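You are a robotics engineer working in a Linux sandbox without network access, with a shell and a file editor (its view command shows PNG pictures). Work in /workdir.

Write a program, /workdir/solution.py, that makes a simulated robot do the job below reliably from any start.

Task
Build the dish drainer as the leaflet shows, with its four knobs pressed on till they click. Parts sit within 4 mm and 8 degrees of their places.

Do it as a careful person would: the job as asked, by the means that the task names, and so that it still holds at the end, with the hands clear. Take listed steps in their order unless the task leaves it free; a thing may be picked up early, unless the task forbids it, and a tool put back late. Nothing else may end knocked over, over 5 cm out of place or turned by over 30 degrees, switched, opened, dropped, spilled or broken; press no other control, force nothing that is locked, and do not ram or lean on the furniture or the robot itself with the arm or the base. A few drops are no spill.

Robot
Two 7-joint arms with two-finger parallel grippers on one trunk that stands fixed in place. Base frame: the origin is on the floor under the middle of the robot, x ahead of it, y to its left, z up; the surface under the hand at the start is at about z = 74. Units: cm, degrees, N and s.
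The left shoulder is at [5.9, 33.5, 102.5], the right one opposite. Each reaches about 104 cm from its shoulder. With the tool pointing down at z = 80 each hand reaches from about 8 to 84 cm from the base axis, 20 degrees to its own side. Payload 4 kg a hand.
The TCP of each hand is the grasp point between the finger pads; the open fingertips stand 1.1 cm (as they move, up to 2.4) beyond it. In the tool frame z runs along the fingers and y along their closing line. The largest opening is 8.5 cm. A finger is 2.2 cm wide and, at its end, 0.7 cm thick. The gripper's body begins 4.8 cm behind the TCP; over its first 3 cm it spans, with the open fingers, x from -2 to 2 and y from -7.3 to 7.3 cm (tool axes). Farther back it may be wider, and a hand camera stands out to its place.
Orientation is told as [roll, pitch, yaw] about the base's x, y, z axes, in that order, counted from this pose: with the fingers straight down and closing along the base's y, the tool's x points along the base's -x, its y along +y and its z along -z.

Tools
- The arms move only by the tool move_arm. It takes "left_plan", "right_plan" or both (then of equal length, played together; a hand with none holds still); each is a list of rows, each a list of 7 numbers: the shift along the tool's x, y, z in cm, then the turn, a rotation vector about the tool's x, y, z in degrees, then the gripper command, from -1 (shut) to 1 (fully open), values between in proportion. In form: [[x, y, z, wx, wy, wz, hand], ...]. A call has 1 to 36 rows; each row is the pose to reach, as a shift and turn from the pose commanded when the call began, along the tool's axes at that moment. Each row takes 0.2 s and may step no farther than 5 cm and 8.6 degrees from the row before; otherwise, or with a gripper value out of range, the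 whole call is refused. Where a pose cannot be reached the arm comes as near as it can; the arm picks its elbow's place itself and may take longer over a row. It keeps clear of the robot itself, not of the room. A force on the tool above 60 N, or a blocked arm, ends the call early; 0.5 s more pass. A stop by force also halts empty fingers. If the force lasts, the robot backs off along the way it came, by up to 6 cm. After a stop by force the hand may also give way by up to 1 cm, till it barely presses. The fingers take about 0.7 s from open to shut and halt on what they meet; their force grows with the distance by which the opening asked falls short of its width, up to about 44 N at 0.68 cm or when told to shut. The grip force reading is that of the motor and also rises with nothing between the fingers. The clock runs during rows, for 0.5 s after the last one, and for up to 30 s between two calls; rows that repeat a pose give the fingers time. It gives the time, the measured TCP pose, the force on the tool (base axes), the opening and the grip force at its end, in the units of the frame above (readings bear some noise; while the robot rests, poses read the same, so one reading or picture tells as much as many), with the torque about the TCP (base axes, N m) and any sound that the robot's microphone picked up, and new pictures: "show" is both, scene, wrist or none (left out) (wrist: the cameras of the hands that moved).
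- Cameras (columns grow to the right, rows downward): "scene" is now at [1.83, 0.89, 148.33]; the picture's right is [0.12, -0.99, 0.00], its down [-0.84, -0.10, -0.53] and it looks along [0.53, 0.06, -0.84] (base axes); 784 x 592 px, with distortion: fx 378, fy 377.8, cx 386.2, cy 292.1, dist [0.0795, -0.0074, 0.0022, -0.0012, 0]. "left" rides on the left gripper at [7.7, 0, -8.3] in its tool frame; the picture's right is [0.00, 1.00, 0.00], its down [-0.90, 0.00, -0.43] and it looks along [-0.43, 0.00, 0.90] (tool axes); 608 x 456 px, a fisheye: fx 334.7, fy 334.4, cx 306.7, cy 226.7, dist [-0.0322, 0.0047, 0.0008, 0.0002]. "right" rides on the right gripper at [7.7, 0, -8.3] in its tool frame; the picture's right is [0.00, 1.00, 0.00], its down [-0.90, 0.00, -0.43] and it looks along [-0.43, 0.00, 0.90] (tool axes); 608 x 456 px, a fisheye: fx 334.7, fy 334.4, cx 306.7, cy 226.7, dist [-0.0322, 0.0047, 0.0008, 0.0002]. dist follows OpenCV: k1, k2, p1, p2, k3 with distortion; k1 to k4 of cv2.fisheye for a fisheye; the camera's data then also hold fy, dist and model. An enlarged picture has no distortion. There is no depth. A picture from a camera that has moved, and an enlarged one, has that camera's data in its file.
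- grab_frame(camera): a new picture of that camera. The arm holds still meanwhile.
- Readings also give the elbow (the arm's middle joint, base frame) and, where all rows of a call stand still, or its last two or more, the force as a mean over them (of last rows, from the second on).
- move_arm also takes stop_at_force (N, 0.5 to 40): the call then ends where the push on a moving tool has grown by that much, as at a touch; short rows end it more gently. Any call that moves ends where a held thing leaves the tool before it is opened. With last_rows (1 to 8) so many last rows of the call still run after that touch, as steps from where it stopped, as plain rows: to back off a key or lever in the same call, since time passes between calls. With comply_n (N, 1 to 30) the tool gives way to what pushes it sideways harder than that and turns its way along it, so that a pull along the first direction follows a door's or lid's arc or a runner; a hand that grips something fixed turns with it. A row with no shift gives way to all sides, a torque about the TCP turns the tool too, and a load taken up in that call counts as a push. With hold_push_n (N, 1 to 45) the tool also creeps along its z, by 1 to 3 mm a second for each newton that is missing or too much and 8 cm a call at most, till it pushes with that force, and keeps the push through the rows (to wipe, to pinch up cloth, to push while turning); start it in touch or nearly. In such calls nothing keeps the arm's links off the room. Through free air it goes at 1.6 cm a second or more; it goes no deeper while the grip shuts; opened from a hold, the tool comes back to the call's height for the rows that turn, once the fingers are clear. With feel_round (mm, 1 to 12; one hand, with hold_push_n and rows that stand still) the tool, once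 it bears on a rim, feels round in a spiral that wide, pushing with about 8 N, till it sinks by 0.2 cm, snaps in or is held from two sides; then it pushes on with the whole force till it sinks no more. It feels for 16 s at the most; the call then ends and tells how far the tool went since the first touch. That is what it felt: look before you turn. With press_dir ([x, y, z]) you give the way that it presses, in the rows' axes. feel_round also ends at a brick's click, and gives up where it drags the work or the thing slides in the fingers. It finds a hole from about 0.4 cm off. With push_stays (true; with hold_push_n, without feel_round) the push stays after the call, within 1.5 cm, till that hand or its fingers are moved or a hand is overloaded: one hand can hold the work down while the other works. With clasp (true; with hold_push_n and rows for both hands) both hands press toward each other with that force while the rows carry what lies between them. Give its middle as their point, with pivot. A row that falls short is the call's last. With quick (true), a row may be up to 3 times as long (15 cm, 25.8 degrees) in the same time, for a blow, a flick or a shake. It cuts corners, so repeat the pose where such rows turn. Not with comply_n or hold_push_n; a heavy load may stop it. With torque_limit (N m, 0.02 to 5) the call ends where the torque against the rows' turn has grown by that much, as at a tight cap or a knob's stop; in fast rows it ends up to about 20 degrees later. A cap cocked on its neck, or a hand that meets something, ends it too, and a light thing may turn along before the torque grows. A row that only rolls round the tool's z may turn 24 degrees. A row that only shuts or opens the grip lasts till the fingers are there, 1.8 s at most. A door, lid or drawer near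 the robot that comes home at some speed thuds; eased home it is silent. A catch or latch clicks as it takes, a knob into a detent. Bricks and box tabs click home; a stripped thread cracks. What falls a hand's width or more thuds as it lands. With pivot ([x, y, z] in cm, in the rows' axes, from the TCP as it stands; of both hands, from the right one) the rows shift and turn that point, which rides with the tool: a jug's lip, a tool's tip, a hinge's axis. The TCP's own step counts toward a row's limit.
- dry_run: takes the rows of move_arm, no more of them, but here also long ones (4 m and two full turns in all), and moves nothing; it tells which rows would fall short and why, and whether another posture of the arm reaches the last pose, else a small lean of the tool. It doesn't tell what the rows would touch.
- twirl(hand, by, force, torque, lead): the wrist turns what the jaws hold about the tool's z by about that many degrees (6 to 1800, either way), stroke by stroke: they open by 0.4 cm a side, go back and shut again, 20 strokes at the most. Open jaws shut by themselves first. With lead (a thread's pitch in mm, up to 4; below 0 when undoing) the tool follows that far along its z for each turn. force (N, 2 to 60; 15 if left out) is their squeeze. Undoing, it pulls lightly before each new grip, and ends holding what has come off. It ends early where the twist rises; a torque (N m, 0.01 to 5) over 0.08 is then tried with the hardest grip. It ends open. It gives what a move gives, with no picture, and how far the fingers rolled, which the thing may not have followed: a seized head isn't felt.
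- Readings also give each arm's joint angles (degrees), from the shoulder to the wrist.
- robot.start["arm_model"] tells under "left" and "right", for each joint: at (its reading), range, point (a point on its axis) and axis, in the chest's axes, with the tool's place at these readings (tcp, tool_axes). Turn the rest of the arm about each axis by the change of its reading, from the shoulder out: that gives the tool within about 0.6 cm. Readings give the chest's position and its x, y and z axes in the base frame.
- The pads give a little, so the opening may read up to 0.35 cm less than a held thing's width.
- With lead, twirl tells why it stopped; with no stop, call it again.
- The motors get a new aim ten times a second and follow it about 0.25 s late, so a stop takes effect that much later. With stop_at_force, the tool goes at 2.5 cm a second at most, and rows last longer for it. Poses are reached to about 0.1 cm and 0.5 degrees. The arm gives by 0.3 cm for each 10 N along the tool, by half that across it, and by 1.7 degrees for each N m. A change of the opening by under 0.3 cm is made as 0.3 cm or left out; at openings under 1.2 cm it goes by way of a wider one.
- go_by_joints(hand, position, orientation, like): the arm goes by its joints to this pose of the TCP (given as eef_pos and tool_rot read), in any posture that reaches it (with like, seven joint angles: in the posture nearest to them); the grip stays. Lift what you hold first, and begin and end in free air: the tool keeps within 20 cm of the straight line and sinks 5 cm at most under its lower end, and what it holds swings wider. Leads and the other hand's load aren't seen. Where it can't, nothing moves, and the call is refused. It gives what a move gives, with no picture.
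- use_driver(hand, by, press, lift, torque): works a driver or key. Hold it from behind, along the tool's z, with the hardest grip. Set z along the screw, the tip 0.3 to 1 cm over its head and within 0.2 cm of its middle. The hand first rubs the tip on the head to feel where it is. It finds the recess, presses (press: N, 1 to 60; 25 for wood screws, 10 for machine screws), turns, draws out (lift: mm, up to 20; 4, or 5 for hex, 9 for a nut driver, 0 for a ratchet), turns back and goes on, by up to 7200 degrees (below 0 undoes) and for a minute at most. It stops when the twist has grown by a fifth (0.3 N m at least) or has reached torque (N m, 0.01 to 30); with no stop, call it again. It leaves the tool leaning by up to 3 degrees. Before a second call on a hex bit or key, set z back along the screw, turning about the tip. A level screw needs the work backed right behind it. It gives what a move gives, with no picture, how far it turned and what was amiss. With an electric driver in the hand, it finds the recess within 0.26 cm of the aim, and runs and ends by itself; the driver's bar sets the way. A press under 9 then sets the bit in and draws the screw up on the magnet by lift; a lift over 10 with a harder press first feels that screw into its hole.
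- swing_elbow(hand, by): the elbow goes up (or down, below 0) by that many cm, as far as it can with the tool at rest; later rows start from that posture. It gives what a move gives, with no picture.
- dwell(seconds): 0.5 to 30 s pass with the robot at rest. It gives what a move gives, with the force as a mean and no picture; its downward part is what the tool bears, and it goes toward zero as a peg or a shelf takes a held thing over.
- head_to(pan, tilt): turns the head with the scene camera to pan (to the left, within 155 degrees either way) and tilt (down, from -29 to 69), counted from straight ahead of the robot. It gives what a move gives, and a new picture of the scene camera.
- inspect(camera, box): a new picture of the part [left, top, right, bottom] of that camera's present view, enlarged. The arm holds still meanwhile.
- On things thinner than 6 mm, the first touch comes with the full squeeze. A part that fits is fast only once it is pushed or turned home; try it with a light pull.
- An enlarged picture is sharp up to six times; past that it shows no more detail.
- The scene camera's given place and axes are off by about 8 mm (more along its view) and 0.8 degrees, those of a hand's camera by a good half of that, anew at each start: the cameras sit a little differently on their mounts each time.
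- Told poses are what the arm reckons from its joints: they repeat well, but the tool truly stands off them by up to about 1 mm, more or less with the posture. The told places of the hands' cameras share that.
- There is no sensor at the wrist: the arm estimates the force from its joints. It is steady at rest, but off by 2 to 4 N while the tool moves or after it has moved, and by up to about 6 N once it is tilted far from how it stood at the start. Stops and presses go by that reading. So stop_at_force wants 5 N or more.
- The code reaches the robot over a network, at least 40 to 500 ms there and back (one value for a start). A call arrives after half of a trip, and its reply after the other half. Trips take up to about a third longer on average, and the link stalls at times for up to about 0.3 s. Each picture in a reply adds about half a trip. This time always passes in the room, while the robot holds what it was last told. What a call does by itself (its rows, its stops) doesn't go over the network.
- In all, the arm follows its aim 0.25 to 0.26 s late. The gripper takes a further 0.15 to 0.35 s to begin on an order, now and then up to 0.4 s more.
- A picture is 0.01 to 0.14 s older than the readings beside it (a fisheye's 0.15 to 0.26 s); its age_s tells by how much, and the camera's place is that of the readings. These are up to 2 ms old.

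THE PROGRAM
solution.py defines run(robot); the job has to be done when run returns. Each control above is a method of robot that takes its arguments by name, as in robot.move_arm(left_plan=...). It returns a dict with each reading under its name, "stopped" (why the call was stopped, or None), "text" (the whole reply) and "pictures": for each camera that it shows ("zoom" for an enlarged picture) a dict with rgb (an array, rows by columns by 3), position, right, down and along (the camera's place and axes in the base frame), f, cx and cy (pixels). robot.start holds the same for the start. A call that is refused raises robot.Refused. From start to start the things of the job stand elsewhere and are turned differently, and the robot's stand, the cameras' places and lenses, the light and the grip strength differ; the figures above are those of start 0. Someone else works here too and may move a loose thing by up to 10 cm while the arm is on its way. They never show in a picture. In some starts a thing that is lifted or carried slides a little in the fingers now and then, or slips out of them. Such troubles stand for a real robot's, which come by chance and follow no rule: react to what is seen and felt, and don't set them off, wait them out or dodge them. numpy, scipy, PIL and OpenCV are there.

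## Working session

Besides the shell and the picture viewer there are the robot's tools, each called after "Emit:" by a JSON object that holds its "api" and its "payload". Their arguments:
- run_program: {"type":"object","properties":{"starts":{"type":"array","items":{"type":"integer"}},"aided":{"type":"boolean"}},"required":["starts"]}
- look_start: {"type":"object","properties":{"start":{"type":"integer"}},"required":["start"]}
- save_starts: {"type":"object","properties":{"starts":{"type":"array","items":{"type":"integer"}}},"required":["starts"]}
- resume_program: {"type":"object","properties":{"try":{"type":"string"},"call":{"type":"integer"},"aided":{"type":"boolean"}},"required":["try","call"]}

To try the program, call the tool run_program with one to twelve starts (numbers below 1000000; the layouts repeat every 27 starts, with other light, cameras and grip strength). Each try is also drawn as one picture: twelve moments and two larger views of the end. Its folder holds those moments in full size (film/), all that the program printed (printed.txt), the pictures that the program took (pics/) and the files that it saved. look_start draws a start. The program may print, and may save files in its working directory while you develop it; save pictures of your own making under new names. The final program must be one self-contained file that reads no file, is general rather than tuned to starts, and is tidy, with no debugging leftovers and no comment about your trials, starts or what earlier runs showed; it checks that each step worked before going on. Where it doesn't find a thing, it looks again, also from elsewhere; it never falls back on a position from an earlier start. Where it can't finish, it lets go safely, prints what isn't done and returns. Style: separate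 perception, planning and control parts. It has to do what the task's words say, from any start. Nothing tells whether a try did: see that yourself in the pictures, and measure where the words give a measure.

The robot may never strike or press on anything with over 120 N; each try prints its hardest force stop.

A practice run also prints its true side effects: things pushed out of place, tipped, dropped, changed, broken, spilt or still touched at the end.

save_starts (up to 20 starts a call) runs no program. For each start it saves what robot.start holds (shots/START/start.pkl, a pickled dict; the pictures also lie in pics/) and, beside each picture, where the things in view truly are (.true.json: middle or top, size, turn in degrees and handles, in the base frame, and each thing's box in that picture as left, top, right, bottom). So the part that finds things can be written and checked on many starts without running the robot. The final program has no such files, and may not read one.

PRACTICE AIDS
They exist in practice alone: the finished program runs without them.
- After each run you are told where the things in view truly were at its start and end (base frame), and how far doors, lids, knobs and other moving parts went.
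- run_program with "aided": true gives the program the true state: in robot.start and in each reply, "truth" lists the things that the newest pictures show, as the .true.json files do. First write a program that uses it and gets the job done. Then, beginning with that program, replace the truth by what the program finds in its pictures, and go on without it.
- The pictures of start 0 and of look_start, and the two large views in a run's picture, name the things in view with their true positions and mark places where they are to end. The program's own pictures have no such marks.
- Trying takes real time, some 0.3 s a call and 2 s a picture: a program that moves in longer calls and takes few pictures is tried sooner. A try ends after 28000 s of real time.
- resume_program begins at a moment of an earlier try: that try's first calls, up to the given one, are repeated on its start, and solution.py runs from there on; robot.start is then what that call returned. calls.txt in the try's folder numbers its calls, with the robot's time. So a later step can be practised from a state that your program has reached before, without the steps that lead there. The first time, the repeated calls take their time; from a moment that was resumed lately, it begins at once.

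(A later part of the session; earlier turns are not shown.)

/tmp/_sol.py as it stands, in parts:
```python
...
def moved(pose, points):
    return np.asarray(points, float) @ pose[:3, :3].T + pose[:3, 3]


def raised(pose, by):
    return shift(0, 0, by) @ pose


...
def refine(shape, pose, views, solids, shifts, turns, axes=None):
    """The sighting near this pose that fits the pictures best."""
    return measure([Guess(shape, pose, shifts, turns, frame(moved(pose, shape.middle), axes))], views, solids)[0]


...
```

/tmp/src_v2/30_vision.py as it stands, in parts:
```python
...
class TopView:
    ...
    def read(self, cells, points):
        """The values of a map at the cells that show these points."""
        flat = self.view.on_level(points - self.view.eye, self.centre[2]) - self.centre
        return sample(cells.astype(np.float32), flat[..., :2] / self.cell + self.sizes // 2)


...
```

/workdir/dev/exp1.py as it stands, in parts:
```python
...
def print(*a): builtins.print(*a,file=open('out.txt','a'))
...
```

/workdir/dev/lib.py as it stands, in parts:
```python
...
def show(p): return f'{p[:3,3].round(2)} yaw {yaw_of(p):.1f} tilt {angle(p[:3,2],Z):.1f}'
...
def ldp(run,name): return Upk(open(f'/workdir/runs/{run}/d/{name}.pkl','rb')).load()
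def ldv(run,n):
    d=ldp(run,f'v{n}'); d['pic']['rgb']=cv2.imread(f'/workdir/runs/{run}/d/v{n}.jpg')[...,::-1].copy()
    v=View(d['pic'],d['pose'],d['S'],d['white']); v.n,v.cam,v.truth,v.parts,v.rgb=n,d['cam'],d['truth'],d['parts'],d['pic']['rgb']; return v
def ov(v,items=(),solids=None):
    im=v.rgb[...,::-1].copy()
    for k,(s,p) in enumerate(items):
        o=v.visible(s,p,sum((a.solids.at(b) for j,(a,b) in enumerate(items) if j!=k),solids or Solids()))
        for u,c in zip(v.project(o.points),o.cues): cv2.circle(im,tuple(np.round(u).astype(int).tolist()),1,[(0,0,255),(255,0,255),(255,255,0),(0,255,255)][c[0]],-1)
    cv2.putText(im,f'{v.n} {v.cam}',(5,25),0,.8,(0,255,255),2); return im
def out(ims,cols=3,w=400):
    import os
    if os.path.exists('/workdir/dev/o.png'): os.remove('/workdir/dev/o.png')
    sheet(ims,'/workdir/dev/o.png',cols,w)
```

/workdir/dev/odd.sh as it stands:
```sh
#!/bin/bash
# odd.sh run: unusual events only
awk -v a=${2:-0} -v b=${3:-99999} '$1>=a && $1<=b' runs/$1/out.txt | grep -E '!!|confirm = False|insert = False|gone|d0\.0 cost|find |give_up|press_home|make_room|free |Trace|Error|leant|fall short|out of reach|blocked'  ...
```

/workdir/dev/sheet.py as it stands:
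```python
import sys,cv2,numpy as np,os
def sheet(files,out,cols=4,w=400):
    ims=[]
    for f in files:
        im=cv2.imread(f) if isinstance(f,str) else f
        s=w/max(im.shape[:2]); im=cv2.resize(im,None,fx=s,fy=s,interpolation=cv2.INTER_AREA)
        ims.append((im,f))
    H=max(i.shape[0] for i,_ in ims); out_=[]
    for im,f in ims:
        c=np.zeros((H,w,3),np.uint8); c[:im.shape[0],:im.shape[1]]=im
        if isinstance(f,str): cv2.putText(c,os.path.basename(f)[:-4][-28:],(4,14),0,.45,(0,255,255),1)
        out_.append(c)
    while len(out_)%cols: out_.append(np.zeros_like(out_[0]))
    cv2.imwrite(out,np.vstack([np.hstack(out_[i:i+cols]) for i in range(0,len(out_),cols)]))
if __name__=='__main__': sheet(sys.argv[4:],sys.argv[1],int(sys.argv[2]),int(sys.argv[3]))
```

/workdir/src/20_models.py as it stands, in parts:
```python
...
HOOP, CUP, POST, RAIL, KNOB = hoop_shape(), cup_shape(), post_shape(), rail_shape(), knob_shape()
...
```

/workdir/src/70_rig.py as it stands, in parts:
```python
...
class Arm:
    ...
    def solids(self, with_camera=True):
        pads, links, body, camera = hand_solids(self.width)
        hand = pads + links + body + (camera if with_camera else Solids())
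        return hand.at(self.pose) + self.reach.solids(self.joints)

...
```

Emit:
{"api": "run_program", "payload": {"starts": [45,2,3,4,5,12,19,20], "aided": true}}

```text
start 45: the program ran to its end; ended at 1266 s after 870 calls; force stops 0; side effects: none; picture: runs/019_start45/film.png
truly, at the start (base frame, cm): drip board middle [47.8, -1.5, 75.9], turned -92.0 degrees; plate hoop middle [35.3, 40.2, 79.3], turned -85.0 degrees; plate hoop middle [35.8, 35.7, 79.3], turned -85.0 degrees; plate hoop middle [36.2, 31.2, 79.3], turned -85.0 degrees; plate hoop middle [36.6, 26.7, 79.3], turned -85.0 degrees; plate hoop middle [37.0, 22.3, 79.3], turned -85.0 degrees; cutlery cup middle [52.6, 41.0, 79.4], turned 22.0 degrees; cutlery cup middle [28.5, 5.5, 78.2], turned -129.0 degrees; corner post middle [34.4, -23.6, 80.2], turned -88.0 degrees; corner post middle [41.4, -23.3, 80.2], turned -88.0 degrees; corner post middle [48.4, -23.0, 80.2], turned -88.0 degrees; corner post middle [55.4, -22.7, 80.2], turned -88.0 degrees; side rail middle [45.4, -35.6, 76.5], turned 2.0 degrees; side rail middle [45.7, -41.4, 76.5], turned 2.0 degrees; post knob middle [26.9, -19.3, 75.1], turned -128.0 degrees; post knob middle [28.1, -11.2, 74.9], turned 42.0 degrees
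truly, at the end (base frame, cm): drip board middle [47.8, -1.5, 75.9], turned -92.0 degrees; plate hoop middle [48.2, 10.3, 79.7], turned -92.0 degrees; plate hoop middle [48.1, 7.1, 79.7], turned -92.0 degrees; plate hoop middle [48.0, 3.9, 79.7], turned -92.0 degrees; plate hoop middle [47.9, 0.7, 79.7], turned -92.0 degrees; plate hoop middle [47.8, -2.5, 79.7], turned -92.0 degrees; cutlery cup middle [43.9, -9.7, 79.8], turned -23.0 degrees; cutlery cup middle [51.1, -10.0, 79.8], turned -169.0 degrees; corner post middle [39.1, 12.6, 80.6], turned -76.0 degrees; corner post middle [57.5, 12.0, 80.6], turned -46.0 degrees; corner post middle [38.1, -15.0, 80.6], turned -67.0 degrees; corner post middle [56.5, -15.7, 80.6], turned -92.0 degrees; side rail middle [57.1, -1.9, 83.9], turned 88.0 degrees; side rail middle [38.6, -1.2, 83.9], turned 88.0 degrees; post knob middle [38.1, -14.9, 85.3], turned 151.0 degrees; post knob middle [56.5, -15.7, 85.3], turned -178.0 degrees
The drainer is built, and its four knobs have clicked.
calls 870 secs 2048

start 2: the program ran to its end; ended at 1054 s after 759 calls; force stops 0; side effects: none; picture: runs/019_start2/film.png
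truly, at the start (base frame, cm): drip board middle [48.0, 7.6, 75.9], turned -93.0 degrees; plate hoop middle [37.7, 48.2, 79.3], turned -88.0 degrees; plate hoop middle [37.9, 43.7, 79.3], turned -88.0 degrees; plate hoop middle [38.1, 39.2, 79.3], turned -88.0 degrees; plate hoop middle [38.3, 34.7, 79.3], turned -88.0 degrees; plate hoop middle [38.5, 30.2, 79.3], turned -88.0 degrees; cutlery cup middle [32.7, 57.5, 78.2], turned 124.0 degrees; cutlery cup middle [53.8, 29.2, 79.4], turned 36.0 degrees; corner post middle [34.4, -13.8, 80.2], turned -91.0 degrees; corner post middle [41.4, -13.8, 80.2], turned -91.0 degrees; corner post middle [48.4, -13.9, 80.2], turned -91.0 degrees; corner post middle [55.4, -14.0, 80.2], turned -91.0 degrees; side rail middle [44.8, -26.4, 76.5], turned -1.0 degrees; side rail middle [44.8, -32.2, 76.5], turned -1.0 degrees; post knob middle [28.0, 10.8, 74.9], turned -25.0 degrees; post knob middle [43.3, -40.7, 74.9], turned 172.0 degrees
truly, at the end (base frame, cm): drip board middle [48.0, 7.6, 75.9], turned -93.0 degrees; plate hoop middle [48.5, 19.4, 79.7], turned -92.0 degrees; plate hoop middle [48.4, 16.2, 79.7], turned -92.0 degrees; plate hoop middle [48.2, 13.0, 79.7], turned -92.0 degrees; plate hoop middle [48.1, 9.8, 79.7], turned -93.0 degrees; plate hoop middle [48.0, 6.6, 79.7], turned -92.0 degrees; cutlery cup middle [44.1, -0.5, 79.8], turned 115.0 degrees; cutlery cup middle [51.3, -0.8, 79.8], turned 16.0 degrees; corner post middle [38.2, -5.8, 80.6], turned -92.0 degrees; corner post middle [39.4, 21.8, 80.6], turned -78.0 degrees; corner post middle [57.8, 21.0, 80.6], turned -64.0 degrees; corner post middle [56.6, -6.5, 80.6], turned -78.0 degrees; side rail middle [57.1, 7.3, 83.9], turned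 87.0 degrees; side rail middle [38.8, 8.1, 83.9], turned 88.0 degrees; post knob middle [57.8, 21.0, 85.3], turned 48.0 degrees; post knob middle [56.6, -6.5, 85.4], turned -160.0 degrees
The drainer is built, and its four knobs have clicked.
calls 759 secs 1502

start 3: the program ran to its end; ended at 810 s after 486 calls; force stops 0; side effects: none; picture: runs/019_start3/film.png
truly, at the start (base frame, cm): drip board middle [50.9, 4.2, 75.9], turned -96.0 degrees; plate hoop middle [43.5, 45.0, 79.3], turned -92.0 degrees; plate hoop middle [43.4, 40.5, 79.3], turned -92.0 degrees; plate hoop middle [43.2, 36.0, 79.3], turned -92.0 degrees; plate hoop middle [43.1, 31.5, 79.3], turned -92.0 degrees; plate hoop middle [42.9, 27.0, 79.3], turned -92.0 degrees; cutlery cup middle [56.2, 50.9, 78.2], turned -60.0 degrees; cutlery cup middle [53.8, 33.4, 79.4], turned 45.0 degrees; corner post middle [39.4, -18.5, 80.2], turned -90.0 degrees; corner post middle [46.4, -18.5, 80.2], turned -90.0 degrees; corner post middle [53.4, -18.5, 80.2], turned -90.0 degrees; corner post middle [60.4, -18.5, 80.2], turned -90.0 degrees; side rail middle [49.9, -31.0, 76.5], turned 0.0 degrees; side rail middle [49.9, -36.8, 76.5], turned 0.0 degrees; post knob middle [33.0, -11.9, 74.9], turned 44.0 degrees; post knob middle [68.2, -24.4, 74.9], turned -157.0 degrees
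truly, at the end (base frame, cm): drip board middle [50.9, 4.2, 75.9], turned -96.0 degrees; plate hoop middle [52.2, 15.9, 79.7], turned -96.0 degrees; plate hoop middle [51.8, 12.7, 79.7], turned -96.0 degrees; plate hoop middle [51.5, 9.6, 79.7], turned -96.0 degrees; plate hoop middle [51.2, 6.4, 79.7], turned -95.0 degrees; plate hoop middle [50.8, 3.2, 79.7], turned -96.0 degrees; cutlery cup middle [46.5, -3.7, 79.8], turned -115.0 degrees; cutlery cup middle [53.7, -4.5, 79.8], turned 6.0 degrees; corner post middle [16.8, -7.1, 5.4], turned 158.0 degrees; corner post middle [61.4, 17.0, 80.6], turned -65.0 degrees; corner post middle [43.1, 18.8, 80.6], turned -51.0 degrees; corner post middle [58.7, -10.4, 80.6], turned -81.0 degrees; side rail middle [49.9, -31.0, 76.5], turned 0.0 degrees; side rail middle [49.9, -36.8, 76.5], turned 0.0 degrees; post knob middle [33.0, -11.9, 74.9], turned 44.0 degrees; post knob middle [68.2, -24.4, 74.9], turned -157.0 degrees
Stopped because no hand can bring a post to its place. Not done: 1 x post, 2 x rail, 4 x knob.
calls 486 secs 1195

start 4: the program ran to its end; ended at 795 s after 570 calls; force stops 0; side effects: drainer knob on the floor; picture: runs/019_start4/film.png
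truly, at the start (base frame, cm): drip board middle [49.8, -1.9, 75.9], turned -94.0 degrees; plate hoop middle [41.0, 39.9, 79.3], turned -96.0 degrees; plate hoop middle [40.6, 35.5, 79.3], turned -96.0 degrees; plate hoop middle [40.1, 31.0, 79.3], turned -96.0 degrees; plate hoop middle [39.6, 26.5, 79.3], turned -96.0 degrees; plate hoop middle [39.1, 22.0, 79.3], turned -96.0 degrees; cutlery cup middle [40.0, 46.7, 78.2], turned -19.0 degrees; cutlery cup middle [57.9, 37.9, 79.4], turned -49.0 degrees; corner post middle [39.4, -23.5, 80.2], turned -90.0 degrees; corner post middle [46.4, -23.5, 80.2], turned -90.0 degrees; corner post middle [53.4, -23.5, 80.2], turned -90.0 degrees; corner post middle [60.4, -23.5, 80.2], turned -90.0 degrees; side rail middle [49.9, -36.0, 76.5], turned 0.0 degrees; side rail middle [49.9, -41.8, 76.5], turned 0.0 degrees; post knob middle [32.6, -2.6, 74.9], turned -168.0 degrees; post knob middle [34.0, -25.2, 76.1], turned 36.0 degrees
truly, at the end (base frame, cm): drip board middle [49.8, -1.9, 75.9], turned -94.0 degrees; plate hoop middle [50.7, 9.9, 79.7], turned -94.0 degrees; plate hoop middle [50.5, 6.6, 79.7], turned -94.0 degrees; plate hoop middle [50.2, 3.4, 79.7], turned -94.0 degrees; plate hoop middle [50.0, 0.3, 79.7], turned -94.0 degrees; plate hoop middle [49.7, -2.9, 79.7], turned -95.0 degrees; cutlery cup middle [45.5, -9.9, 79.8], turned -61.0 degrees; cutlery cup middle [52.8, -10.4, 79.8], turned -90.0 degrees; corner post middle [60.0, 11.1, 80.6], turned -67.0 degrees; corner post middle [41.8, 12.6, 80.6], turned -50.0 degrees; corner post middle [39.5, -14.9, 80.6], turned -64.0 degrees; corner post middle [57.9, -16.4, 80.6], turned -93.0 degrees; side rail middle [59.0, -2.6, 83.9], turned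 85.0 degrees; side rail middle [40.6, -1.1, 83.9], turned 85.0 degrees; post knob middle [32.6, -2.6, 74.9], turned -168.0 degrees; post knob middle [28.6, -23.2, 1.1], turned -79.0 degrees
Stopped because a knob is nowhere to be seen. Not done: 4 x knob.
calls 570 secs 1130

start 5: the program ran to its end; ended at 1209 s after 794 calls; force stops 0; side effects: none; picture: runs/019_start5/film.png
truly, at the start (base frame, cm): drip board middle [58.4, 4.3, 75.9], turned -83.0 degrees; plate hoop middle [46.9, 44.5, 79.3], turned -90.0 degrees; plate hoop middle [46.9, 40.0, 79.3], turned -90.0 degrees; plate hoop middle [46.9, 35.5, 79.3], turned -90.0 degrees; plate hoop middle [46.9, 31.0, 79.3], turned -90.0 degrees; plate hoop middle [46.9, 26.5, 79.3], turned -90.0 degrees; cutlery cup middle [62.2, 38.3, 79.4], turned -46.0 degrees; cutlery cup middle [45.5, 53.9, 78.2], turned 46.0 degrees; corner post middle [44.5, -18.2, 80.2], turned -90.0 degrees; corner post middle [51.5, -18.1, 80.2], turned -90.0 degrees; corner post middle [58.5, -18.1, 80.2], turned -90.0 degrees; corner post middle [65.5, -18.0, 80.2], turned -90.0 degrees; side rail middle [55.1, -30.6, 76.5], turned 0.0 degrees; side rail middle [55.1, -36.4, 76.5], turned 0.0 degrees; post knob middle [35.1, -26.4, 74.9], turned 136.0 degrees; post knob middle [37.1, 2.2, 74.9], turned 83.0 degrees
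truly, at the end (base frame, cm): drip board middle [58.4, 4.3, 75.9], turned -83.0 degrees; plate hoop middle [57.1, 16.0, 79.7], turned -83.0 degrees; plate hoop middle [57.4, 12.8, 79.7], turned -83.0 degrees; plate hoop middle [57.7, 9.7, 79.7], turned -83.0 degrees; plate hoop middle [58.1, 6.5, 79.7], turned -83.0 degrees; plate hoop middle [58.4, 3.8, 79.7], turned -83.0 degrees; cutlery cup middle [62.9, -3.6, 79.8], turned -34.0 degrees; cutlery cup middle [55.7, -4.4, 79.8], turned -5.0 degrees; corner post middle [47.6, 16.9, 80.6], turned 137.0 degrees; corner post middle [50.8, -10.5, 80.6], turned -84.0 degrees; corner post middle [65.9, 19.0, 80.6], turned -68.0 degrees; corner post middle [69.1, -8.4, 80.6], turned -97.0 degrees; side rail middle [67.5, 5.3, 83.9], turned -84.0 degrees; side rail middle [49.2, 3.2, 83.9], turned 97.0 degrees; post knob middle [47.6, 16.9, 85.3], turned 162.0 degrees; post knob middle [65.9, 19.0, 85.3], turned 128.0 degrees
The drainer is built, and its four knobs have clicked.
calls 794 secs 1647

start 12: the program ran to its end; ended at 272 s after 198 calls; force stops 0; side effects: none; picture: runs/019_start12/film.png
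truly, at the start (base frame, cm): drip board middle [53.3, 8.5, 75.9], turned -84.0 degrees; plate hoop middle [42.6, 49.2, 79.3], turned -90.0 degrees; plate hoop middle [42.6, 44.7, 79.3], turned -90.0 degrees; plate hoop middle [42.6, 40.2, 79.3], turned -90.0 degrees; plate hoop middle [42.6, 35.7, 79.3], turned -90.0 degrees; plate hoop middle [42.6, 31.2, 79.3], turned -90.0 degrees; cutlery cup middle [37.7, 56.5, 78.2], turned -175.0 degrees; cutlery cup middle [55.0, 32.4, 79.4], turned 77.0 degrees; corner post middle [39.4, -13.5, 80.2], turned -90.0 degrees; corner post middle [46.4, -13.5, 80.2], turned -90.0 degrees; corner post middle [53.4, -13.5, 80.2], turned -90.0 degrees; corner post middle [60.4, -13.5, 80.2], turned -90.0 degrees; side rail middle [49.9, -26.0, 76.5], turned 0.0 degrees; side rail middle [49.9, -31.8, 76.5], turned 0.0 degrees; post knob middle [36.9, 13.1, 74.9], turned 167.0 degrees; post knob middle [46.1, -38.7, 74.9], turned -61.0 degrees
truly, at the end (base frame, cm): drip board middle [53.3, 8.5, 75.9], turned -84.0 degrees; plate hoop middle [52.5, 17.0, 79.7], turned -84.0 degrees; plate hoop middle [50.2, 21.0, 76.1], turned -81.0 degrees; plate hoop middle [52.8, 13.8, 79.7], turned -84.0 degrees; plate hoop middle [53.0, 10.7, 79.7], turned -84.0 degrees; plate hoop middle [53.5, 7.5, 79.7], turned -84.0 degrees; cutlery cup middle [37.7, 56.5, 78.2], turned -175.0 degrees; cutlery cup middle [55.0, 32.4, 79.4], turned 77.0 degrees; corner post middle [39.4, -13.5, 80.2], turned -90.0 degrees; corner post middle [46.4, -13.5, 80.2], turned -90.0 degrees; corner post middle [53.4, -13.5, 80.2], turned -90.0 degrees; corner post middle [60.4, -13.5, 80.2], turned -90.0 degrees; side rail middle [49.9, -26.0, 76.5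], turned 0.0 degrees; side rail middle [49.9, -31.8, 76.5], turned 0.0 degrees; post knob middle [36.9, 13.1, 74.9], turned 167.0 degrees; post knob middle [46.1, -38.7, 74.9], turned -61.0 degrees
Stopped because no hand can bring a hoop to its place. Not done: 1 x hoop, 2 x cup, 4 x post, 2 x rail, 4 x knob.
calls 198 secs 388

start 19: the program ran to its end; ended at 1005 s after 619 calls; force stops 0; side effects: none; picture: runs/019_start19/film.png
truly, at the start (base frame, cm): drip board middle [45.8, 4.1, 75.9], turned -97.0 degrees; plate hoop middle [39.1, 44.4, 79.3], turned -91.0 degrees; plate hoop middle [39.1, 39.9, 79.3], turned -91.0 degrees; plate hoop middle [39.0, 35.4, 79.3], turned -91.0 degrees; plate hoop middle [38.9, 30.9, 79.3], turned -91.0 degrees; plate hoop middle [38.8, 26.4, 79.3], turned -91.0 degrees; cutlery cup middle [55.8, 46.1, 79.4], turned -14.0 degrees; cutlery cup middle [37.4, 53.5, 78.2], turned 34.0 degrees; corner post middle [34.2, -18.8, 80.2], turned -90.0 degrees; corner post middle [41.2, -18.9, 80.2], turned -90.0 degrees; corner post middle [48.2, -18.9, 80.2], turned -90.0 degrees; corner post middle [55.2, -19.0, 80.2], turned -90.0 degrees; side rail middle [44.6, -31.4, 76.5], turned 0.0 degrees; side rail middle [44.6, -37.2, 76.5], turned 0.0 degrees; post knob middle [41.0, -25.5, 76.1], turned -19.0 degrees; post knob middle [28.2, -4.5, 74.9], turned 160.0 degrees
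truly, at the end (base frame, cm): drip board middle [45.8, 4.1, 75.9], turned -97.0 degrees; plate hoop middle [47.2, 15.8, 79.7], turned -97.0 degrees; plate hoop middle [46.8, 12.6, 79.7], turned -97.0 degrees; plate hoop middle [46.4, 9.4, 79.7], turned -97.0 degrees; plate hoop middle [46.1, 6.2, 79.7], turned -97.0 degrees; plate hoop middle [45.7, 3.1, 79.7], turned -97.0 degrees; cutlery cup middle [48.3, -4.7, 79.8], turned -52.0 degrees; cutlery cup middle [41.2, -3.7, 79.8], turned -24.0 degrees; corner post middle [35.0, -8.6, 80.6], turned -81.0 degrees; corner post middle [38.3, 18.9, 80.6], turned -65.0 degrees; corner post middle [56.6, 16.7, 80.6], turned -68.0 degrees; corner post middle [53.3, -10.7, 80.6], turned -81.0 degrees; side rail middle [54.9, 3.0, 83.9], turned 83.0 degrees; side rail middle [36.5, 5.2, 83.9], turned 83.0 degrees; post knob middle [34.9, -8.6, 85.3], turned -18.0 degrees; post knob middle [56.6, 16.7, 85.3], turned -97.0 degrees
The drainer is built, and its four knobs have clicked.
calls 619 secs 1300

start 20: the program ran to its end; ended at 1141 s after 726 calls; force stops 0; side effects: none; picture: runs/019_start20/film.png
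truly, at the start (base frame, cm): drip board middle [52.5, 7.2, 75.9], turned -91.0 degrees; plate hoop middle [39.6, 50.2, 79.3], turned -87.0 degrees; plate hoop middle [39.8, 45.7, 79.3], turned -87.0 degrees; plate hoop middle [40.0, 41.2, 79.3], turned -87.0 degrees; plate hoop middle [40.2, 36.7, 79.3], turned -87.0 degrees; plate hoop middle [40.5, 32.2, 79.3], turned -87.0 degrees; cutlery cup middle [55.1, 30.7, 79.4], turned 106.0 degrees; cutlery cup middle [34.8, 24.1, 78.2], turned -4.0 degrees; corner post middle [39.4, -13.5, 80.2], turned -90.0 degrees; corner post middle [46.4, -13.5, 80.2], turned -90.0 degrees; corner post middle [53.4, -13.5, 80.2], turned -90.0 degrees; corner post middle [60.4, -13.5, 80.2], turned -90.0 degrees; side rail middle [49.9, -26.0, 76.5], turned 0.0 degrees; side rail middle [49.9, -31.8, 76.5], turned 0.0 degrees; post knob middle [30.9, -1.6, 74.9], turned -157.0 degrees; post knob middle [40.7, -18.2, 76.1], turned -109.0 degrees
truly, at the end (base frame, cm): drip board middle [52.5, 7.2, 75.9], turned -91.0 degrees; plate hoop middle [52.6, 19.0, 79.7], turned -91.0 degrees; plate hoop middle [52.6, 15.8, 79.7], turned -91.0 degrees; plate hoop middle [52.5, 13.0, 79.7], turned -91.0 degrees; plate hoop middle [52.5, 9.4, 79.7], turned -91.0 degrees; plate hoop middle [52.5, 6.2, 79.7], turned -91.0 degrees; cutlery cup middle [48.7, -0.9, 79.8], turned 110.0 degrees; cutlery cup middle [56.0, -1.2, 79.8], turned -30.0 degrees; corner post middle [43.1, -6.4, 80.6], turned -91.0 degrees; corner post middle [43.5, 21.2, 80.6], turned -95.0 degrees; corner post middle [61.9, 20.9, 80.6], turned -76.0 degrees; corner post middle [61.5, -6.7, 80.6], turned -90.0 degrees; side rail middle [61.7, 7.1, 83.9], turned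 -91.0 degrees; side rail middle [43.3, 7.4, 83.9], turned 89.0 degrees; post knob middle [61.9, 20.9, 85.3], turned -102.0 degrees; post knob middle [43.5, 21.1, 85.3], turned -98.0 degrees
The drainer is built, and its four knobs have clicked.
calls 726 secs 1486
```

```bash
cd /workdir; for s in 3 4 12; do echo == $s; dev/odd.sh 019_start$s | tail -25; done
```

```text
== 3
 105 205 !! DROP at [45.37 24.29 89.23] 0.32
 118 228 find hoop [45.27 24.3 79.11]
 285 631 !! DROP at [46.58 -3.75 93.63] 0.80
 301 661 find cup [46.58 -3.73 80.6 ]
 363 790 !! DROP at [40.86 -3.44 88.68] 0.38
 375 813 find post [40.84 -3.49 80.46]
 397 900 confirm = False post [35.24 -9.5 86.73] tilt 5.7 [err [-18.16 9. 6.53] t0] post [-0.18 0.02 0. 0.21 -0.06 -0.04] sup 0.16 seen 1.7
 397 900 carry !! Mishap the post is not where it was
 412 989 examine = gone
 416 1000 find post [35.24 -9.5 86.73]
 486 1192 make_room
 486 1195 make_room !! Stuck no hand can bring a post to its place
== 4
 422 821 !! DROP at [ 44.83 -20.04 90.28] 0.55
 434 844 confirm = False knob [ 33.66 -25.11 76.53] tilt 89.2 [err [ 1.06 -22.51 1.63] t0] knob [ 0.08 -0.1 0.08 -0.03 -0.13 -0.02] sup 0.26 seen 1.0
 437 849 find rail [ 44.86 -20.01 84.41]
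 509 1010 examine = gone
 513 1018 find knob [ 33.66 -25.11 76.53]
 568 1127 find !! Stuck a knob is nowhere to be seen
== 12
 149 280 !! DROP at [48.8 27.39 94.16] 0.56
 161 299 find hoop [48.7 27.4 79.27]
 196 376 make_room
 196 380 make_room !! Stuck no hand can bring a hoop to its place
```

```bash
cd /workdir; awk '$1>=363' runs/019_start3/out.txt | sed -E 's/ +/ /g' | cut -c1-260 | head -70
```

```text
 leaflet [75.71 5.88 86.98] tilt 0.0
 hoop tray [49.23 35.74 75.21] tilt 0.0
 post tray [ 49.93 -27.45 75.36] tilt 0.0
 cup [56.57 51.17 77.73] tilt 0.0 [err [ 0.37 0.27 -0.47] t0]
 cup [53.87 33.41 79.34] tilt 0.4 [err [ 0.07 0.01 -0.06] t0]
 knob [ 67.83 -24.32 75.16] tilt 96.4 [err [-0.37 0.08 0.26] t0]
 knob [ 32.62 -18.88 74.83] tilt 1.0 [err [-0.38 -6.98 -0.07] t0]
 knob [ 33.09 -11.91 74.64] tilt 1.2 [err [ 0.09 -0.01 -0.26] t0]
 knob [ 53.1 -24.36 76.42] tilt 82.4 [err [-15.1 0.04 1.52] t0] bare 278
 363 790 > move_arm {} [40.86, -3.44, 88.68] [-0.2, 1.6, -1.8] ['heard: thud, thud']
 363 790 !! DROP at [40.86 -3.44 88.68] 0.38
 365 793 review [40.84 -3.49 85.86]
 373 806 confirm = True hoop [50.79 3.2 79.63] tilt 0.0 [err [-0.01 -0. -0.07] t0] placed hoop [-0.1 -0. 0.04 0.09 0.04 0.22] sup 0.75 seen 1.2
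 373 807 confirm = True cup [53.64 -4.43 79.86] tilt 0.0 [err [-0.06 0.07 0.06] t0] placed cup [ 0.01 -0.02 -0.11 0.01 0.76 -0. ] sup 0.92 seen 0.9
 374 809 confirm = True knob [ 32.98 -11.88 74.87] tilt 0.1 [err [-0.02 0.02 -0.03] t0] knob [-0.02 0.02 -0.04 0.05 -0.04 -0. ] sup 0.91 seen 0.6
 374 810 confirm = True hoop [51.12 6.38 79.63] tilt 0.0 [err [-0.08 -0.02 -0.07] t0] placed hoop [-0.01 -0.01 0.03 0.02 -0.11 0.28] sup 0.67 seen 1.3
 374 811 confirm = True cup [46.47 -3.7 79.86] tilt 0.0 [err [-0.03 -0. 0.06] t0] placed cup [ 0.01 -0.09 -0.06 -0.38 -0.11 0.52] sup 0.83 seen 2.4
 375 813 find post [40.84 -3.49 80.46]
 376 815 sight post [40.84 -3.49 80.46] 8.063595560468865
 382 829 locate = post 2 views [381, 382] S([40.65 -8.87 73.6 ] up [ 0.08 -0.07 0.99] sup 0.34 ev -1 seen 2.6) S([40.2 -0.26 76. ] up [ 1. -0. -0.01] sup 0.30 ev -11 seen 1.7) S([37.67 -9.69 76.29] up [ 1. 0. -0.05] sup 0.27 ev -21 seen 2.0)
 382 833 locate = post 12 views [381, 382] S([39.81 -8.13 84.15] up [-0.13 -0.07 -0.99] sup 0.47 ev 16 seen 1.1) S([40.51 -8.8 75.19] up [-0.03 -0.11 0.99] sup 0.40 ev 5 seen 2.4) S([45.59 1.1 85.97] up [-0.38 0.2 -0.91] sup 0.14 ev -25 seen 4.8)
 382 835 locate = post 2 views [381, 382] S([39.79 -8.08 85.27] up [-0.03 -0.07 -1. ] sup 0.36 ev 1 seen 1.6) S([38.47 -1.37 78.14] up [ 1. 0.02 -0. ] sup 0.27 ev -21 seen 1.9) S([54. 2.08 78.24] up [ 0.98 -0. 0.18] sup 0.25 ev -27 seen 1.7)
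 382 837 locate = post 2 views [381, 382] S([37.62 -9.59 78.85] up [1. 0. 0.] sup 0.30 ev -14 seen 2.0) S([39.55 -8.29 79.2 ] up [-0.01 -0.06 1. ] sup 0.27 ev -19 seen 1.7) S([38.47 -0.69 78.99] up [-1. 0. 0.] sup 0.27 ev -23 seen 1.9)
 382 839 locate = post 2 views [381, 382] S([39.18 -8.57 81.39] up [-0.04 -0.12 0.99] sup 0.36 ev 3 seen 1.7) S([44.02 1.52 83.29] up [ 1. 0. -0.09] sup 0.25 ev -25 seen 1.7) S([37.65 -8.67 82.99] up [ 1. 0. -0.04] sup 0.22 ev -33 seen 2.0)
 382 841 locate = post 2 views [381, 382] S([43.53 1.34 85.67] up [1. 0. 0.01] sup 0.28 ev -14 seen 1.4) S([47.58 -6.67 85. ] up [ 0.2 -0.16 0.97] sup 0.26 ev -16 seen 1.1) S([52.41 -1.41 84.36] up [1. 0. 0.09] sup 0.24 ev -29 seen 1.7)
 382 844 locate = post 12 views [381, 382] S([39.92 -8.43 78.42] up [-0.05 -0.07 1. ] sup 0.34 ev -1 seen 3.2) S([35.33 -9.34 87.67] up [ 0.21 0.01 -0.98] sup 0.20 ev -20 seen 5.5) S([46.26 0.39 87.47] up [-0.41 0.23 -0.88] sup 0.14 ev -44 seen 1.7)
 382 846 locate = post 12 views [381, 382] S([39.69 -8.12 78.06] up [-0.01 -0.05 1. ] sup 0.37 ev 5 seen 1.7) S([34.93 -9.9 81.65] up [ 0.13 -0.01 0.99] sup 0.28 ev -11 seen 1.0) S([40.48 -8.28 79.64] up [-0.01 -0.12 0.99] sup 0.20 ev -19 seen 3.2)
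 382 848 locate = post 12 views [381, 382] S([34.93 -9.74 81.66] up [-0.09 0. 1. ] sup 0.43 ev 14 seen 1.2) S([40.03 -8.2 81.95] up [-0.03 -0.1 0.99] sup 0.25 ev -14 seen 3.3) S([42.42 -2.38 90.71] up [-0.45 0.05 -0.89] sup 0.29 ev -14 seen 1.8)
 382 850 locate = post 12 views [381, 382] S([40.83 -7.06 84.13] up [ 0.14 -0.06 0.99] sup 0.40 ev 14 seen 1.9) S([43.81 -9.65 93.54] up [-0.23 0.24 -0.94] sup 0.31 ev -5 seen 1.0) S([41.75 -5.35 95.49] up [-0.45 -0.16 -0.88] sup 0.30 ev -13 seen 1.8)
 385 875 sight = S([35.03 -9.94 81.76] up [-0.09 -0.04 1. ] sup 0.57 ev 41 seen 1.3)
 391 889 carry Leg(post [35.24 -9.5 86.73] tilt 5.7 [err [-18.16 9. 6.53] t0] right grip 0 tilt 6/0 -> [43.14 18.85 75.61] d2.2 cost 4.6)
 397 900 confirm = False post [35.24 -9.5 86.73] tilt 5.7 [err [-18.16 9. 6.53] t0] post [-0.18 0.02 0. 0.21 -0.06 -0.04] sup 0.16 seen 1.7
 397 900 carry !! Mishap the post is not where it was
 403 911 examine post [35.24 -9.5 86.73] tilt 5.7 [err [-18.16 9. 6.53] t0]
 403 911 sight post [35.24 -9.5 86.73] post [35.24 -9.5 86.73] tilt 5.7 [err [-18.16 9. 6.53] t0]
 409 925 locate = post 2 views [408, 409] S([36.32 -7.55 85.75] up [-0.41 -0.13 -0.9 ] sup 0.29 ev -12 seen 1.6) S([37.55 -2.61 75.31] up [ 1. 0. -0.05] sup 0.12 ev -50 seen 1.7) S([37.61 -2.42 75.18] up [1. 0. 0.01] sup 0.12 ev -52 seen 1.6)
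 409 926 locate = post 12 views [408, 409] S([ 33.54 -12.36 83.98] up [ 0.1 0.03 -0.99] sup 0.40 ev 11 seen 1.8) S([ 33.48 -12.46 84.09] up [ 0.1 -0.03 -0.99] sup 0.32 ev -6 seen 1.8) S([ 33.42 -12.41 83.37] up [ 0.11 -0.03 -0.99] sup 0.28 ev -10 seen 3.0)
 409 928 locate = post 2 views [408, 409] S([35.91 -7.77 86.09] up [-0.44 -0.11 -0.89] sup 0.28 ev -15 seen 1.6) S([ 37.27 -10.94 76.79] up [ 0.99 0. -0.13] sup 0.23 ev -33 seen 1.9) S([38.42 -1.28 76.16] up [-1. 0. 0.03] sup 0.22 ev -36 seen 1.8)
 409 929 locate = post 2 views [408, 409] S([39.52 -8.52 78.66] up [0.09 0.18 0.98] sup 0.27 ev -23 seen 2.1) S([ 37.04 -11.2 79.28] up [ 1. -0. -0.05] sup 0.24 ev -31 seen 1.9) S([38.08 -2.79 78.66] up [ 1. 0. -0.] sup 0.22 ev -34 seen 1.9)
 409 931 locate = post 2 views [408, 409] S([38.15 -1.88 79.21] up [ 1. -0. -0.] sup 0.29 ev -17 seen 1.9) S([ 37.24 -10.6 79.22] up [ 1. -0. 0.02] sup 0.25 ev -26 seen 1.9) S([ 37.11 -10.88 79.5 ] up [1. 0. 0.02] sup 0.20 ev -41 seen 1.9)
 409 933 locate = post 2 views [408, 409] S([ 38.71 -10.13 84.35] up [0.07 0.12 0.99] sup 0.28 ev -19 seen 2.1) S([ 36.74 -11.28 83.72] up [1. 0. 0.] sup 0.16 ev -51 seen 1.9) S([ 37.35 -11.54 82.14] up [ 1. -0. 0.06] sup 0.14 ev -53 seen 2.0)
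 409 935 locate = post 2 views [408, 409] S([ 37.68 -11.41 95.76] up [-0.03 0.12 -0.99] sup 0.16 ev -44 seen 1.9) S([ 36.56 -11.96 86.79] up [ 1. 0.04 -0.03] sup 0.18 ev -46 seen 1.9) S([37.56 -1.33 85.17] up [ 1. 0. -0.01] sup 0.17 ev -51 seen 1.8)
 409 938 locate = post 2 views [408, 409] S([ 34.13 -13.05 86.55] up [ 0.24 -0.19 0.95] sup 0.26 ev -23 seen 1.5) S([40.11 -9.82 87.17] up [0.98 0.02 0.17] sup 0.17 ev -50 seen 2.0) S([36.4 -1.59 86.65] up [ 0.99 -0.01 -0.11] sup 0.13 ev -59 seen 2.1)
 409 941 locate = post 2 views [408, 409] S([38.85 -1.85 90.92] up [ 0.99 -0.01 -0.15] sup 0.17 ev -44 seen 2.0) S([ 32.29 -13.84 90.56] up [ 0.99 -0. -0.12] sup 0.17 ev -45 seen 1.8) S([ 30.22 -10.57 89.67] up [-0.21 0.1 0.97] sup 0.11 ev -53 seen 1.6)
 409 943 locate = post 2 views [408, 409] S([38.88 -1.54 90.79] up [ 1. -0.01 0.01] sup 0.19 ev -41 seen 1.6) S([ 33.53 -10.55 90.97] up [0.1 0.05 0.99] sup 0.14 ev -54 seen 1.7) S([38.86 -5.23 92.64] up [ 1. 0. -0.04] sup 0.04 ev -69 seen 1.7)
 409 944 locate = post 12 views [408, 409] S([ 33.57 -12.45 84.74] up [ 0.13 -0.02 -0.99] sup 0.46 ev 25 seen 1.8) S([ 33.65 -12.57 85.73] up [-0.08 0.1 -0.99] sup 0.16 ev -30 seen 3.5) S([ 33.57 -12.6 85.97] up [-0.03 0.05 -1. ] sup 0.12 ev -36 seen 3.5)
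 409 946 locate = post 12 views [408, 409] S([ 33.68 -12.89 88.48] up [-0.14 0.03 -0.99] sup 0.37 ev 5 seen 1.8) S([ 33.76 -12.97 88.8 ] up [ 0.1 -0.02 -0.99] sup 0.23 ev -18 seen 6.0) S([ 33.98 -12.75 88.94] up [-0.04 0.1 -0.99] sup 0.23 ev -19 seen 3.3)
 409 948 locate = post 12 views [408, 409] S([ 32.72 -12.4 81.2 ] up [0.12 0.02 0.99] sup 0.31 ev -7 seen 2.9) S([ 34.12 -12.78 89.95] up [-0.03 0.11 -0.99] sup 0.26 ev -13 seen 3.1) S([ 34.03 -12.7 89.91] up [ 0.1 -0.07 -0.99] sup 0.25 ev -15 seen 3.2)
 409 951 locate = post 12 views [408, 409] S([ 34.05 -12.58 83.3 ] up [ 0.04 -0.01 1. ] sup 0.41 ev 14 seen 1.6) S([ 34.27 -12.33 82.58] up [ 0.06 -0.01 1. ] sup 0.34 ev -2 seen 1.7) S([ 38.06 -10.98 92.04] up [-0.13 0.16 -0.98] sup 0.30 ev -11 seen 1.9)
 409 953 locate = post 12 views [408, 409] S([ 33.37 -11.92 85.09] up [0.14 0.05 0.99] sup 0.37 ev 3 seen 2.1) S([37.94 -7.48 95.21] up [-0.07 0.09 -0.99] sup 0.34 ev -3 seen 1.8) S([ 33.68 -11.99 84.3 ] up [-0.1 -0.09 0.99] sup 0.31 ev -5 seen 2.1)
 409 955 locate = post 12 views [408, 409] S([37.87 -7.37 96.72] up [-0.07 0.09 -0.99] sup 0.35 ev -0 seen 1.8) S([39.82 -9.81 86.99] up [ 0.13 -0.27 0.95] sup 0.24 ev -32 seen 2.1) S([39.34 -9.74 87.05] up [ 0.27 -0.05 0.96] sup 0.16 ev -40 seen 3.5)
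 409 957 locate = post 12 views [408, 409] S([37.77 -7.23 98.42] up [ 0.05 -0.1 -0.99] sup 0.36 ev 2 seen 1.7) S([ 38.57 -10.78 88.15] up [ 0.05 -0.15 0.99] sup 0.20 ev -33 seen 3.5) S([ 37.28 -12.28 98.26] up [ 0.52 0.17 -0.84] sup 0.19 ev -40 seen 1.8)
 409 959 locate = post 12 views [408, 409] S([32.42 -8.97 90.97] up [0.5 0.04 0.87] sup 0.20 ev -34 seen 1.5) S([ 33.72 -13.5 98.36] up [ 0.73 -0.01 -0.69] sup 0.19 ev -36 seen 1.6) S([ 37.25 -12.07 98.48] up [-0.74 -0.1 -0.66] sup 0.16 ev -49 seen 1.9)
 412 989 examine = gone
 416 1000 find post [35.24 -9.5 86.73]
 417 1003 sight post [35.24 -9.5 86.73] 8.063595560468865
 423 1016 locate = post 2 views [422, 423] S([ 43.9 -15.75 75.85] up [-0.99 -0.01 -0.13] sup 0.40 ev 9 seen 1.3) S([27.45 -6.34 73.82] up [1. 0. 0.02] sup 0.35 ev -0 seen 1.1) S([ 47.37 -15.88 75.31] up [1. 0.02 0.08] sup 0.33 ev -6 seen 1.8)
 423 1019 locate = post 12 views [422, 423] S([39.55 -9.31 83.16] up [-0.15 -0.12 -0.98] sup 0.44 ev 15 seen 1.3) S([41.52 -5.65 70.64] up [ 0.35 -0.21 0.91] sup 0.35 ev 1 seen 0.8) S([ 29.06 -12.22 82.16] up [-0.4 0.18 -0.9 ] sup 0.35 ev 0 seen 1.7)
 423 1022 locate = post 2 views [422, 423] S([ 33.98 -15.46 76.02] up [1. 0.02 0.04] sup 0.38 ev 7 seen 2.1) S([ 33.93 -15.55 75.24] up [1. 0. 0.04] sup 0.37 ev 5 seen 2.1) S([ 36.6 -15.52 76.72] up [-1. 0. 0.03] sup 0.34 ev -1 seen 2.0)
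 423 1024 locate = post 2 views [422, 423] S([ 37.71 -15.42 77.86] up [-1. 0. 0.01] sup 0.36 ev 2 seen 2.0) S([28.16 -3.85 77.02] up [-1. 0.01 -0.01] sup 0.36 ev 2 seen 2.0) S([ 34.29 -15.37 78.14] up [ 1. -0.01 0.02] sup 0.34 ev -4 seen 2.0)
 423 1026 locate = post 2 views [422, 423] S([ 34.3 -15.31 78.65] up [ 1. -0.01 0.02] sup 0.29 ev -17 seen 2.0) S([ 37.58 -15.46 81.09] up [-1. 0.01 0.03] sup 0.26 ev -20 seen 1.7) S([26.9 -9.81 91.04] up [-0.16 -0.01 -0.99] sup 0.20 ev -36 seen 1.8)
 423 1030 locate = post 2 views [422, 423] S([ 47.74 -13.78 84.6 ] up [ 1. -0. -0.09] sup 0.33 ev -5 seen 2.0) S([ 34.31 -15.4 82.84] up [0.99 0.01 0.14] sup 0.26 ev -21 seen 1.8) S([ 34.32 -15.38 82.85] up [ 0.99 -0. 0.13] sup 0.25 ev -22 seen 1.8)
 423 1032 locate = post 2 views [422, 423] S([ 37.78 -13.75 85.74] up [-1. 0.01 -0.06] sup 0.34 ev -3 seen 1.8) S([ 34.35 -15.85 84.41] up [1. 0. 0.08] sup 0.28 ev -16 seen 1.7) S([39.28 -1.53 85.56] up [ 1. -0. -0.09] sup 0.19 ev -42 seen 1.9)
 423 1035 locate = post 12 views [422, 423] S([ 33.68 -12.75 86.7 ] up [ 0.11 -0.04 -0.99] sup 0.38 ev 8 seen 1.9) S([ 34.67 -15.46 74.23] up [0.13 0.07 0.99] sup 0.32 ev -8 seen 1.9) S([40.79 -8.15 75.08] up [ 0.18 -0.15 0.97] sup 0.23 ev -21 seen 2.9)
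 423 1037 locate = post 12 views [422, 423] S([ 33.91 -12.89 88.76] up [ 0.09 -0.05 -0.99] sup 0.39 ev 9 seen 1.9) S([ 33.41 -17.59 86.98] up [-0.01 0.01 -1. ] sup 0.33 ev -5 seen 1.9) S([ 38.83 -10.36 88.78] up [-0.18 -0.14 -0.97] sup 0.32 ev -7 seen 1.9)
 423 1040 locate = post 12 views [422, 423] S([ 34.16 -11.89 81.84] up [0.12 0.01 0.99] sup 0.40 ev 15 seen 2.1) S([40.09 -8.8 81. ] up [ 0.19 -0.17 0.97] sup 0.26 ev -19 seen 3.5) S([ 33.81 -17.14 90.45] up [-0.13 -0.06 -0.99] sup 0.18 ev -26 seen 6.0)
 423 1043 locate = post 12 views [422, 423] S([ 38.75 -17.72 81.9 ] up [-0.09 -0.11 0.99] sup 0.54 ev 11 seen 1.4) S([ 34.15 -11.89 82.03] up [0.12 0.01 0.99] sup 0.39 ev 10 seen 2.1) S([ 33.75 -12.12 82.15] up [ 0.09 -0.02 1. ] sup 0.28 ev -14 seen 3.4)
 423 1046 locate = post 12 views [422, 423] S([ 34.34 -12.89 84.71] up [ 0.04 -0.01 1. ] sup 0.44 ev 21 seen 1.7) S([ 40.73 -14.04 94.74] up [-0.33 -0.49 -0.81] sup 0.42 ev 12 seen 1.3) S([ 33.66 -17.74 84.6 ] up [-0.11 0.02 0.99] sup 0.31 ev -6 seen 2.5)
 426 1071 sight post [ 40. -18.5 75.51] 8.063595560468865
 430 1080 locate = post 2 views [429, 430] S([ 33.98 -15.8 74.25] up [ 1. -0. 0.02] sup 0.73 ev 42 seen 0.7) S([ 33.99 -15.82 74.28] up [1. 0. 0.03] sup 0.70 ev 42 seen 0.7) S([ 46.7 -17.9 77.06] up [ 0.06 -0.1 0.99] sup 0.65 ev 22 seen 1.2)
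```

```bash
cd /workdir; awk '$1>=149 && $1+0==$1' runs/019_start12/out.txt | sed -E 's/ +/ /g' | cut -c1-200 | grep -v confirm | tail -12; ls runs/019_start12/d | grep -E '^s' | sort -V | tail -3; export OMP_NUM_THREADS=1; cat > /tmp/a.py <<'P'
exec(open('/workdir/dev/lib.py').read())
import os
r='019_start12'
job=ldp(r,'s196') if os.path.exists(f'/workdir/runs/{r}/d/s196.pkl') else None
n=max(int(f[1:-4]) for f in os.listdir(f'/workdir/runs/{r}/d') if f[0]=='s')
sc=ldp(r,f's{n}').scene
h=[p for p in sc.parts if p.shape is HOOP and not p.place][0]; print(show(h.pose),h.pose)
V=[ldv(r,int(f[1:-4])) for f in sorted(os.listdir(f'/workdir/runs/{r}/d')) if f[0]=='v' and f.endswith('jpg') and 161<int(f[1:-4])<200]
V=[v for v in V if v.cam!='scene'][-3:]
out([ov(v,[(HOOP,h.pose)],sc.solids(h)) for v in V],3,420)
P
python /tmp/a.py
```

```text
 151 282 review [48.7 27.4 89.17]
 161 299 find hoop [48.7 27.4 79.27]
 162 301 sight hoop [48.7 27.4 79.27]
 168 314 locate = hoop 2 views [167, 168] S([51.31 24.92 75.29] up [0.01 1. 0.03] sup 0.73 ev 61 seen 0.9) S([51.36 24.79 74.78] up [-0.02 0.99 0.12] sup 0.71 ev 44 seen 0.7) S([53.91 22.38 75.05] up 
 171 322 sight = S([51.04 25.03 75.68] up [0.01 1. 0. ] sup 0.69 ev 111 seen 1.9)
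 174 329 carry Leg(hoop [42.54 49.12 79.26] tilt 0.0 [err [-0.06 -0.08 -0.04] t0] placed left grip 0 tilt 0/0 -> [52.42 17.01 75.64] d1.4 cost 4.7)
 182 343 take = width 0.97
 187 354 measure_in_hand = hoop [52.26 16.94 82.1 ] tilt 1.2 [err [-0.04 -0.06 -0.1 ] t1] hoop [-0. 0.02 0.09 -0.98 -0.15 -0.13] sup 0.67 seen 1.7 | board [-0. -0.01 0.01 0. 0. 0. ] sup 0.65 seen 1.3
 189 360 insert = True off [ 0.08 -0.06 -0.1 ] click False
 196 376 make_room
 196 380 make_room !! Stuck no hand can bring a hoop to its place
 198 388 END
s158.pkl
s171.pkl
s193.pkl
[51.04 25.03 75.68] yaw -10.6 tilt 89.7 [[ 0.983 -0.006 -0.184 51.039]
 [-0.184  0.006 -0.983 25.026]
 [ 0.007  1.     0.005 75.677]
 [ 0.     0.     0.     1.   ]]
```

View /workdir/dev/o.png

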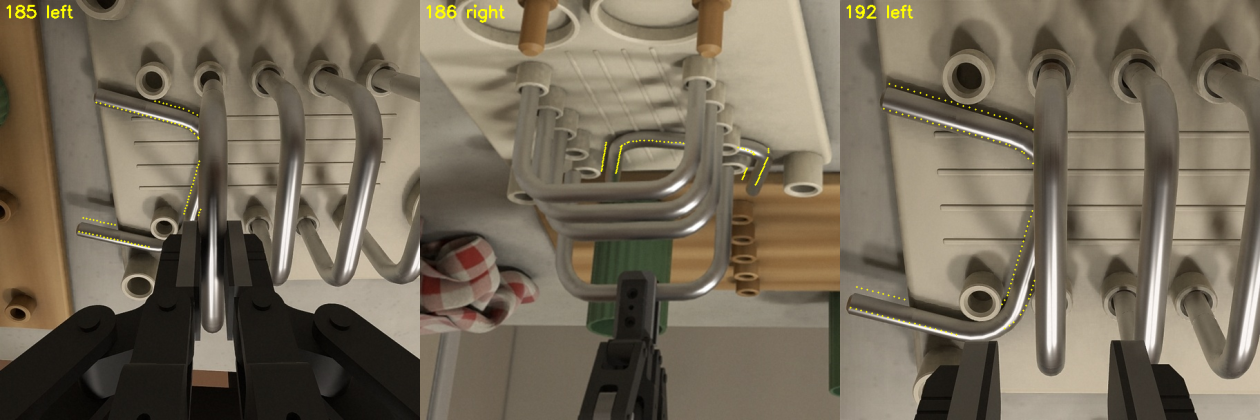

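```bash
cd /workdir; export OMP_NUM_THREADS=1; cat > /tmp/a.py <<'P'
exec(open('/workdir/dev/lib.py').read())
r='019_start12'
sc=ldp(r,'s171').scene
h=[p for p in sc.parts if p.shape is HOOP and not p.place][0]
V=[ldv(r,n) for n in (167,168,171)]
S=sc.solids(h)
print([t for t in V[-1].truth if t['name']=='plate hoop' and t['tilt']>20])
for dz in (0,.2,.42,.6):
    x=refine(HOOP,raised(h.pose,dz),V,S,(.3,.3,0),(0,0,3)); print(dz,show(x.pose),moved(x.pose,HOOP.middle),x.support,x.evidence)
x=refine(HOOP,raised(h.pose,.42),V,S,(.3,.3,0),(0,0,3))
out([ov(v,[(HOOP,p)],S) for p in (h.pose,x.pose) for v in V],3,400)
P
python /tmp/a.py
```

```text
[{'name': 'plate hoop', 'centre': [50.2, 21.0, 76.1], 'size': [1.0, 10.8, 8.1], 'yaw': -34.0, 'tilt': 90, 'foot_top_z': [75.6, 76.6]}]
0 [51.24 24.97 75.68] yaw -10.4 tilt 89.7 [50.519 21.017 75.696] 0.7181721771412967 119.28778539378011
0.2 [51.32 25.05 75.88] yaw -10.8 tilt 89.7 [50.566 21.106 75.896] 0.6956568431949846 166.26094157678762
0.42 [51.37 25.1  76.1 ] yaw -10.8 tilt 89.7 [50.609 21.148 76.116] 0.688867513946403 168.4171544313623
0.6 [51.32 25.14 76.28] yaw -11.0 tilt 89.7 [50.551 21.19  76.296] 0.666157376002344 158.078688001172
```

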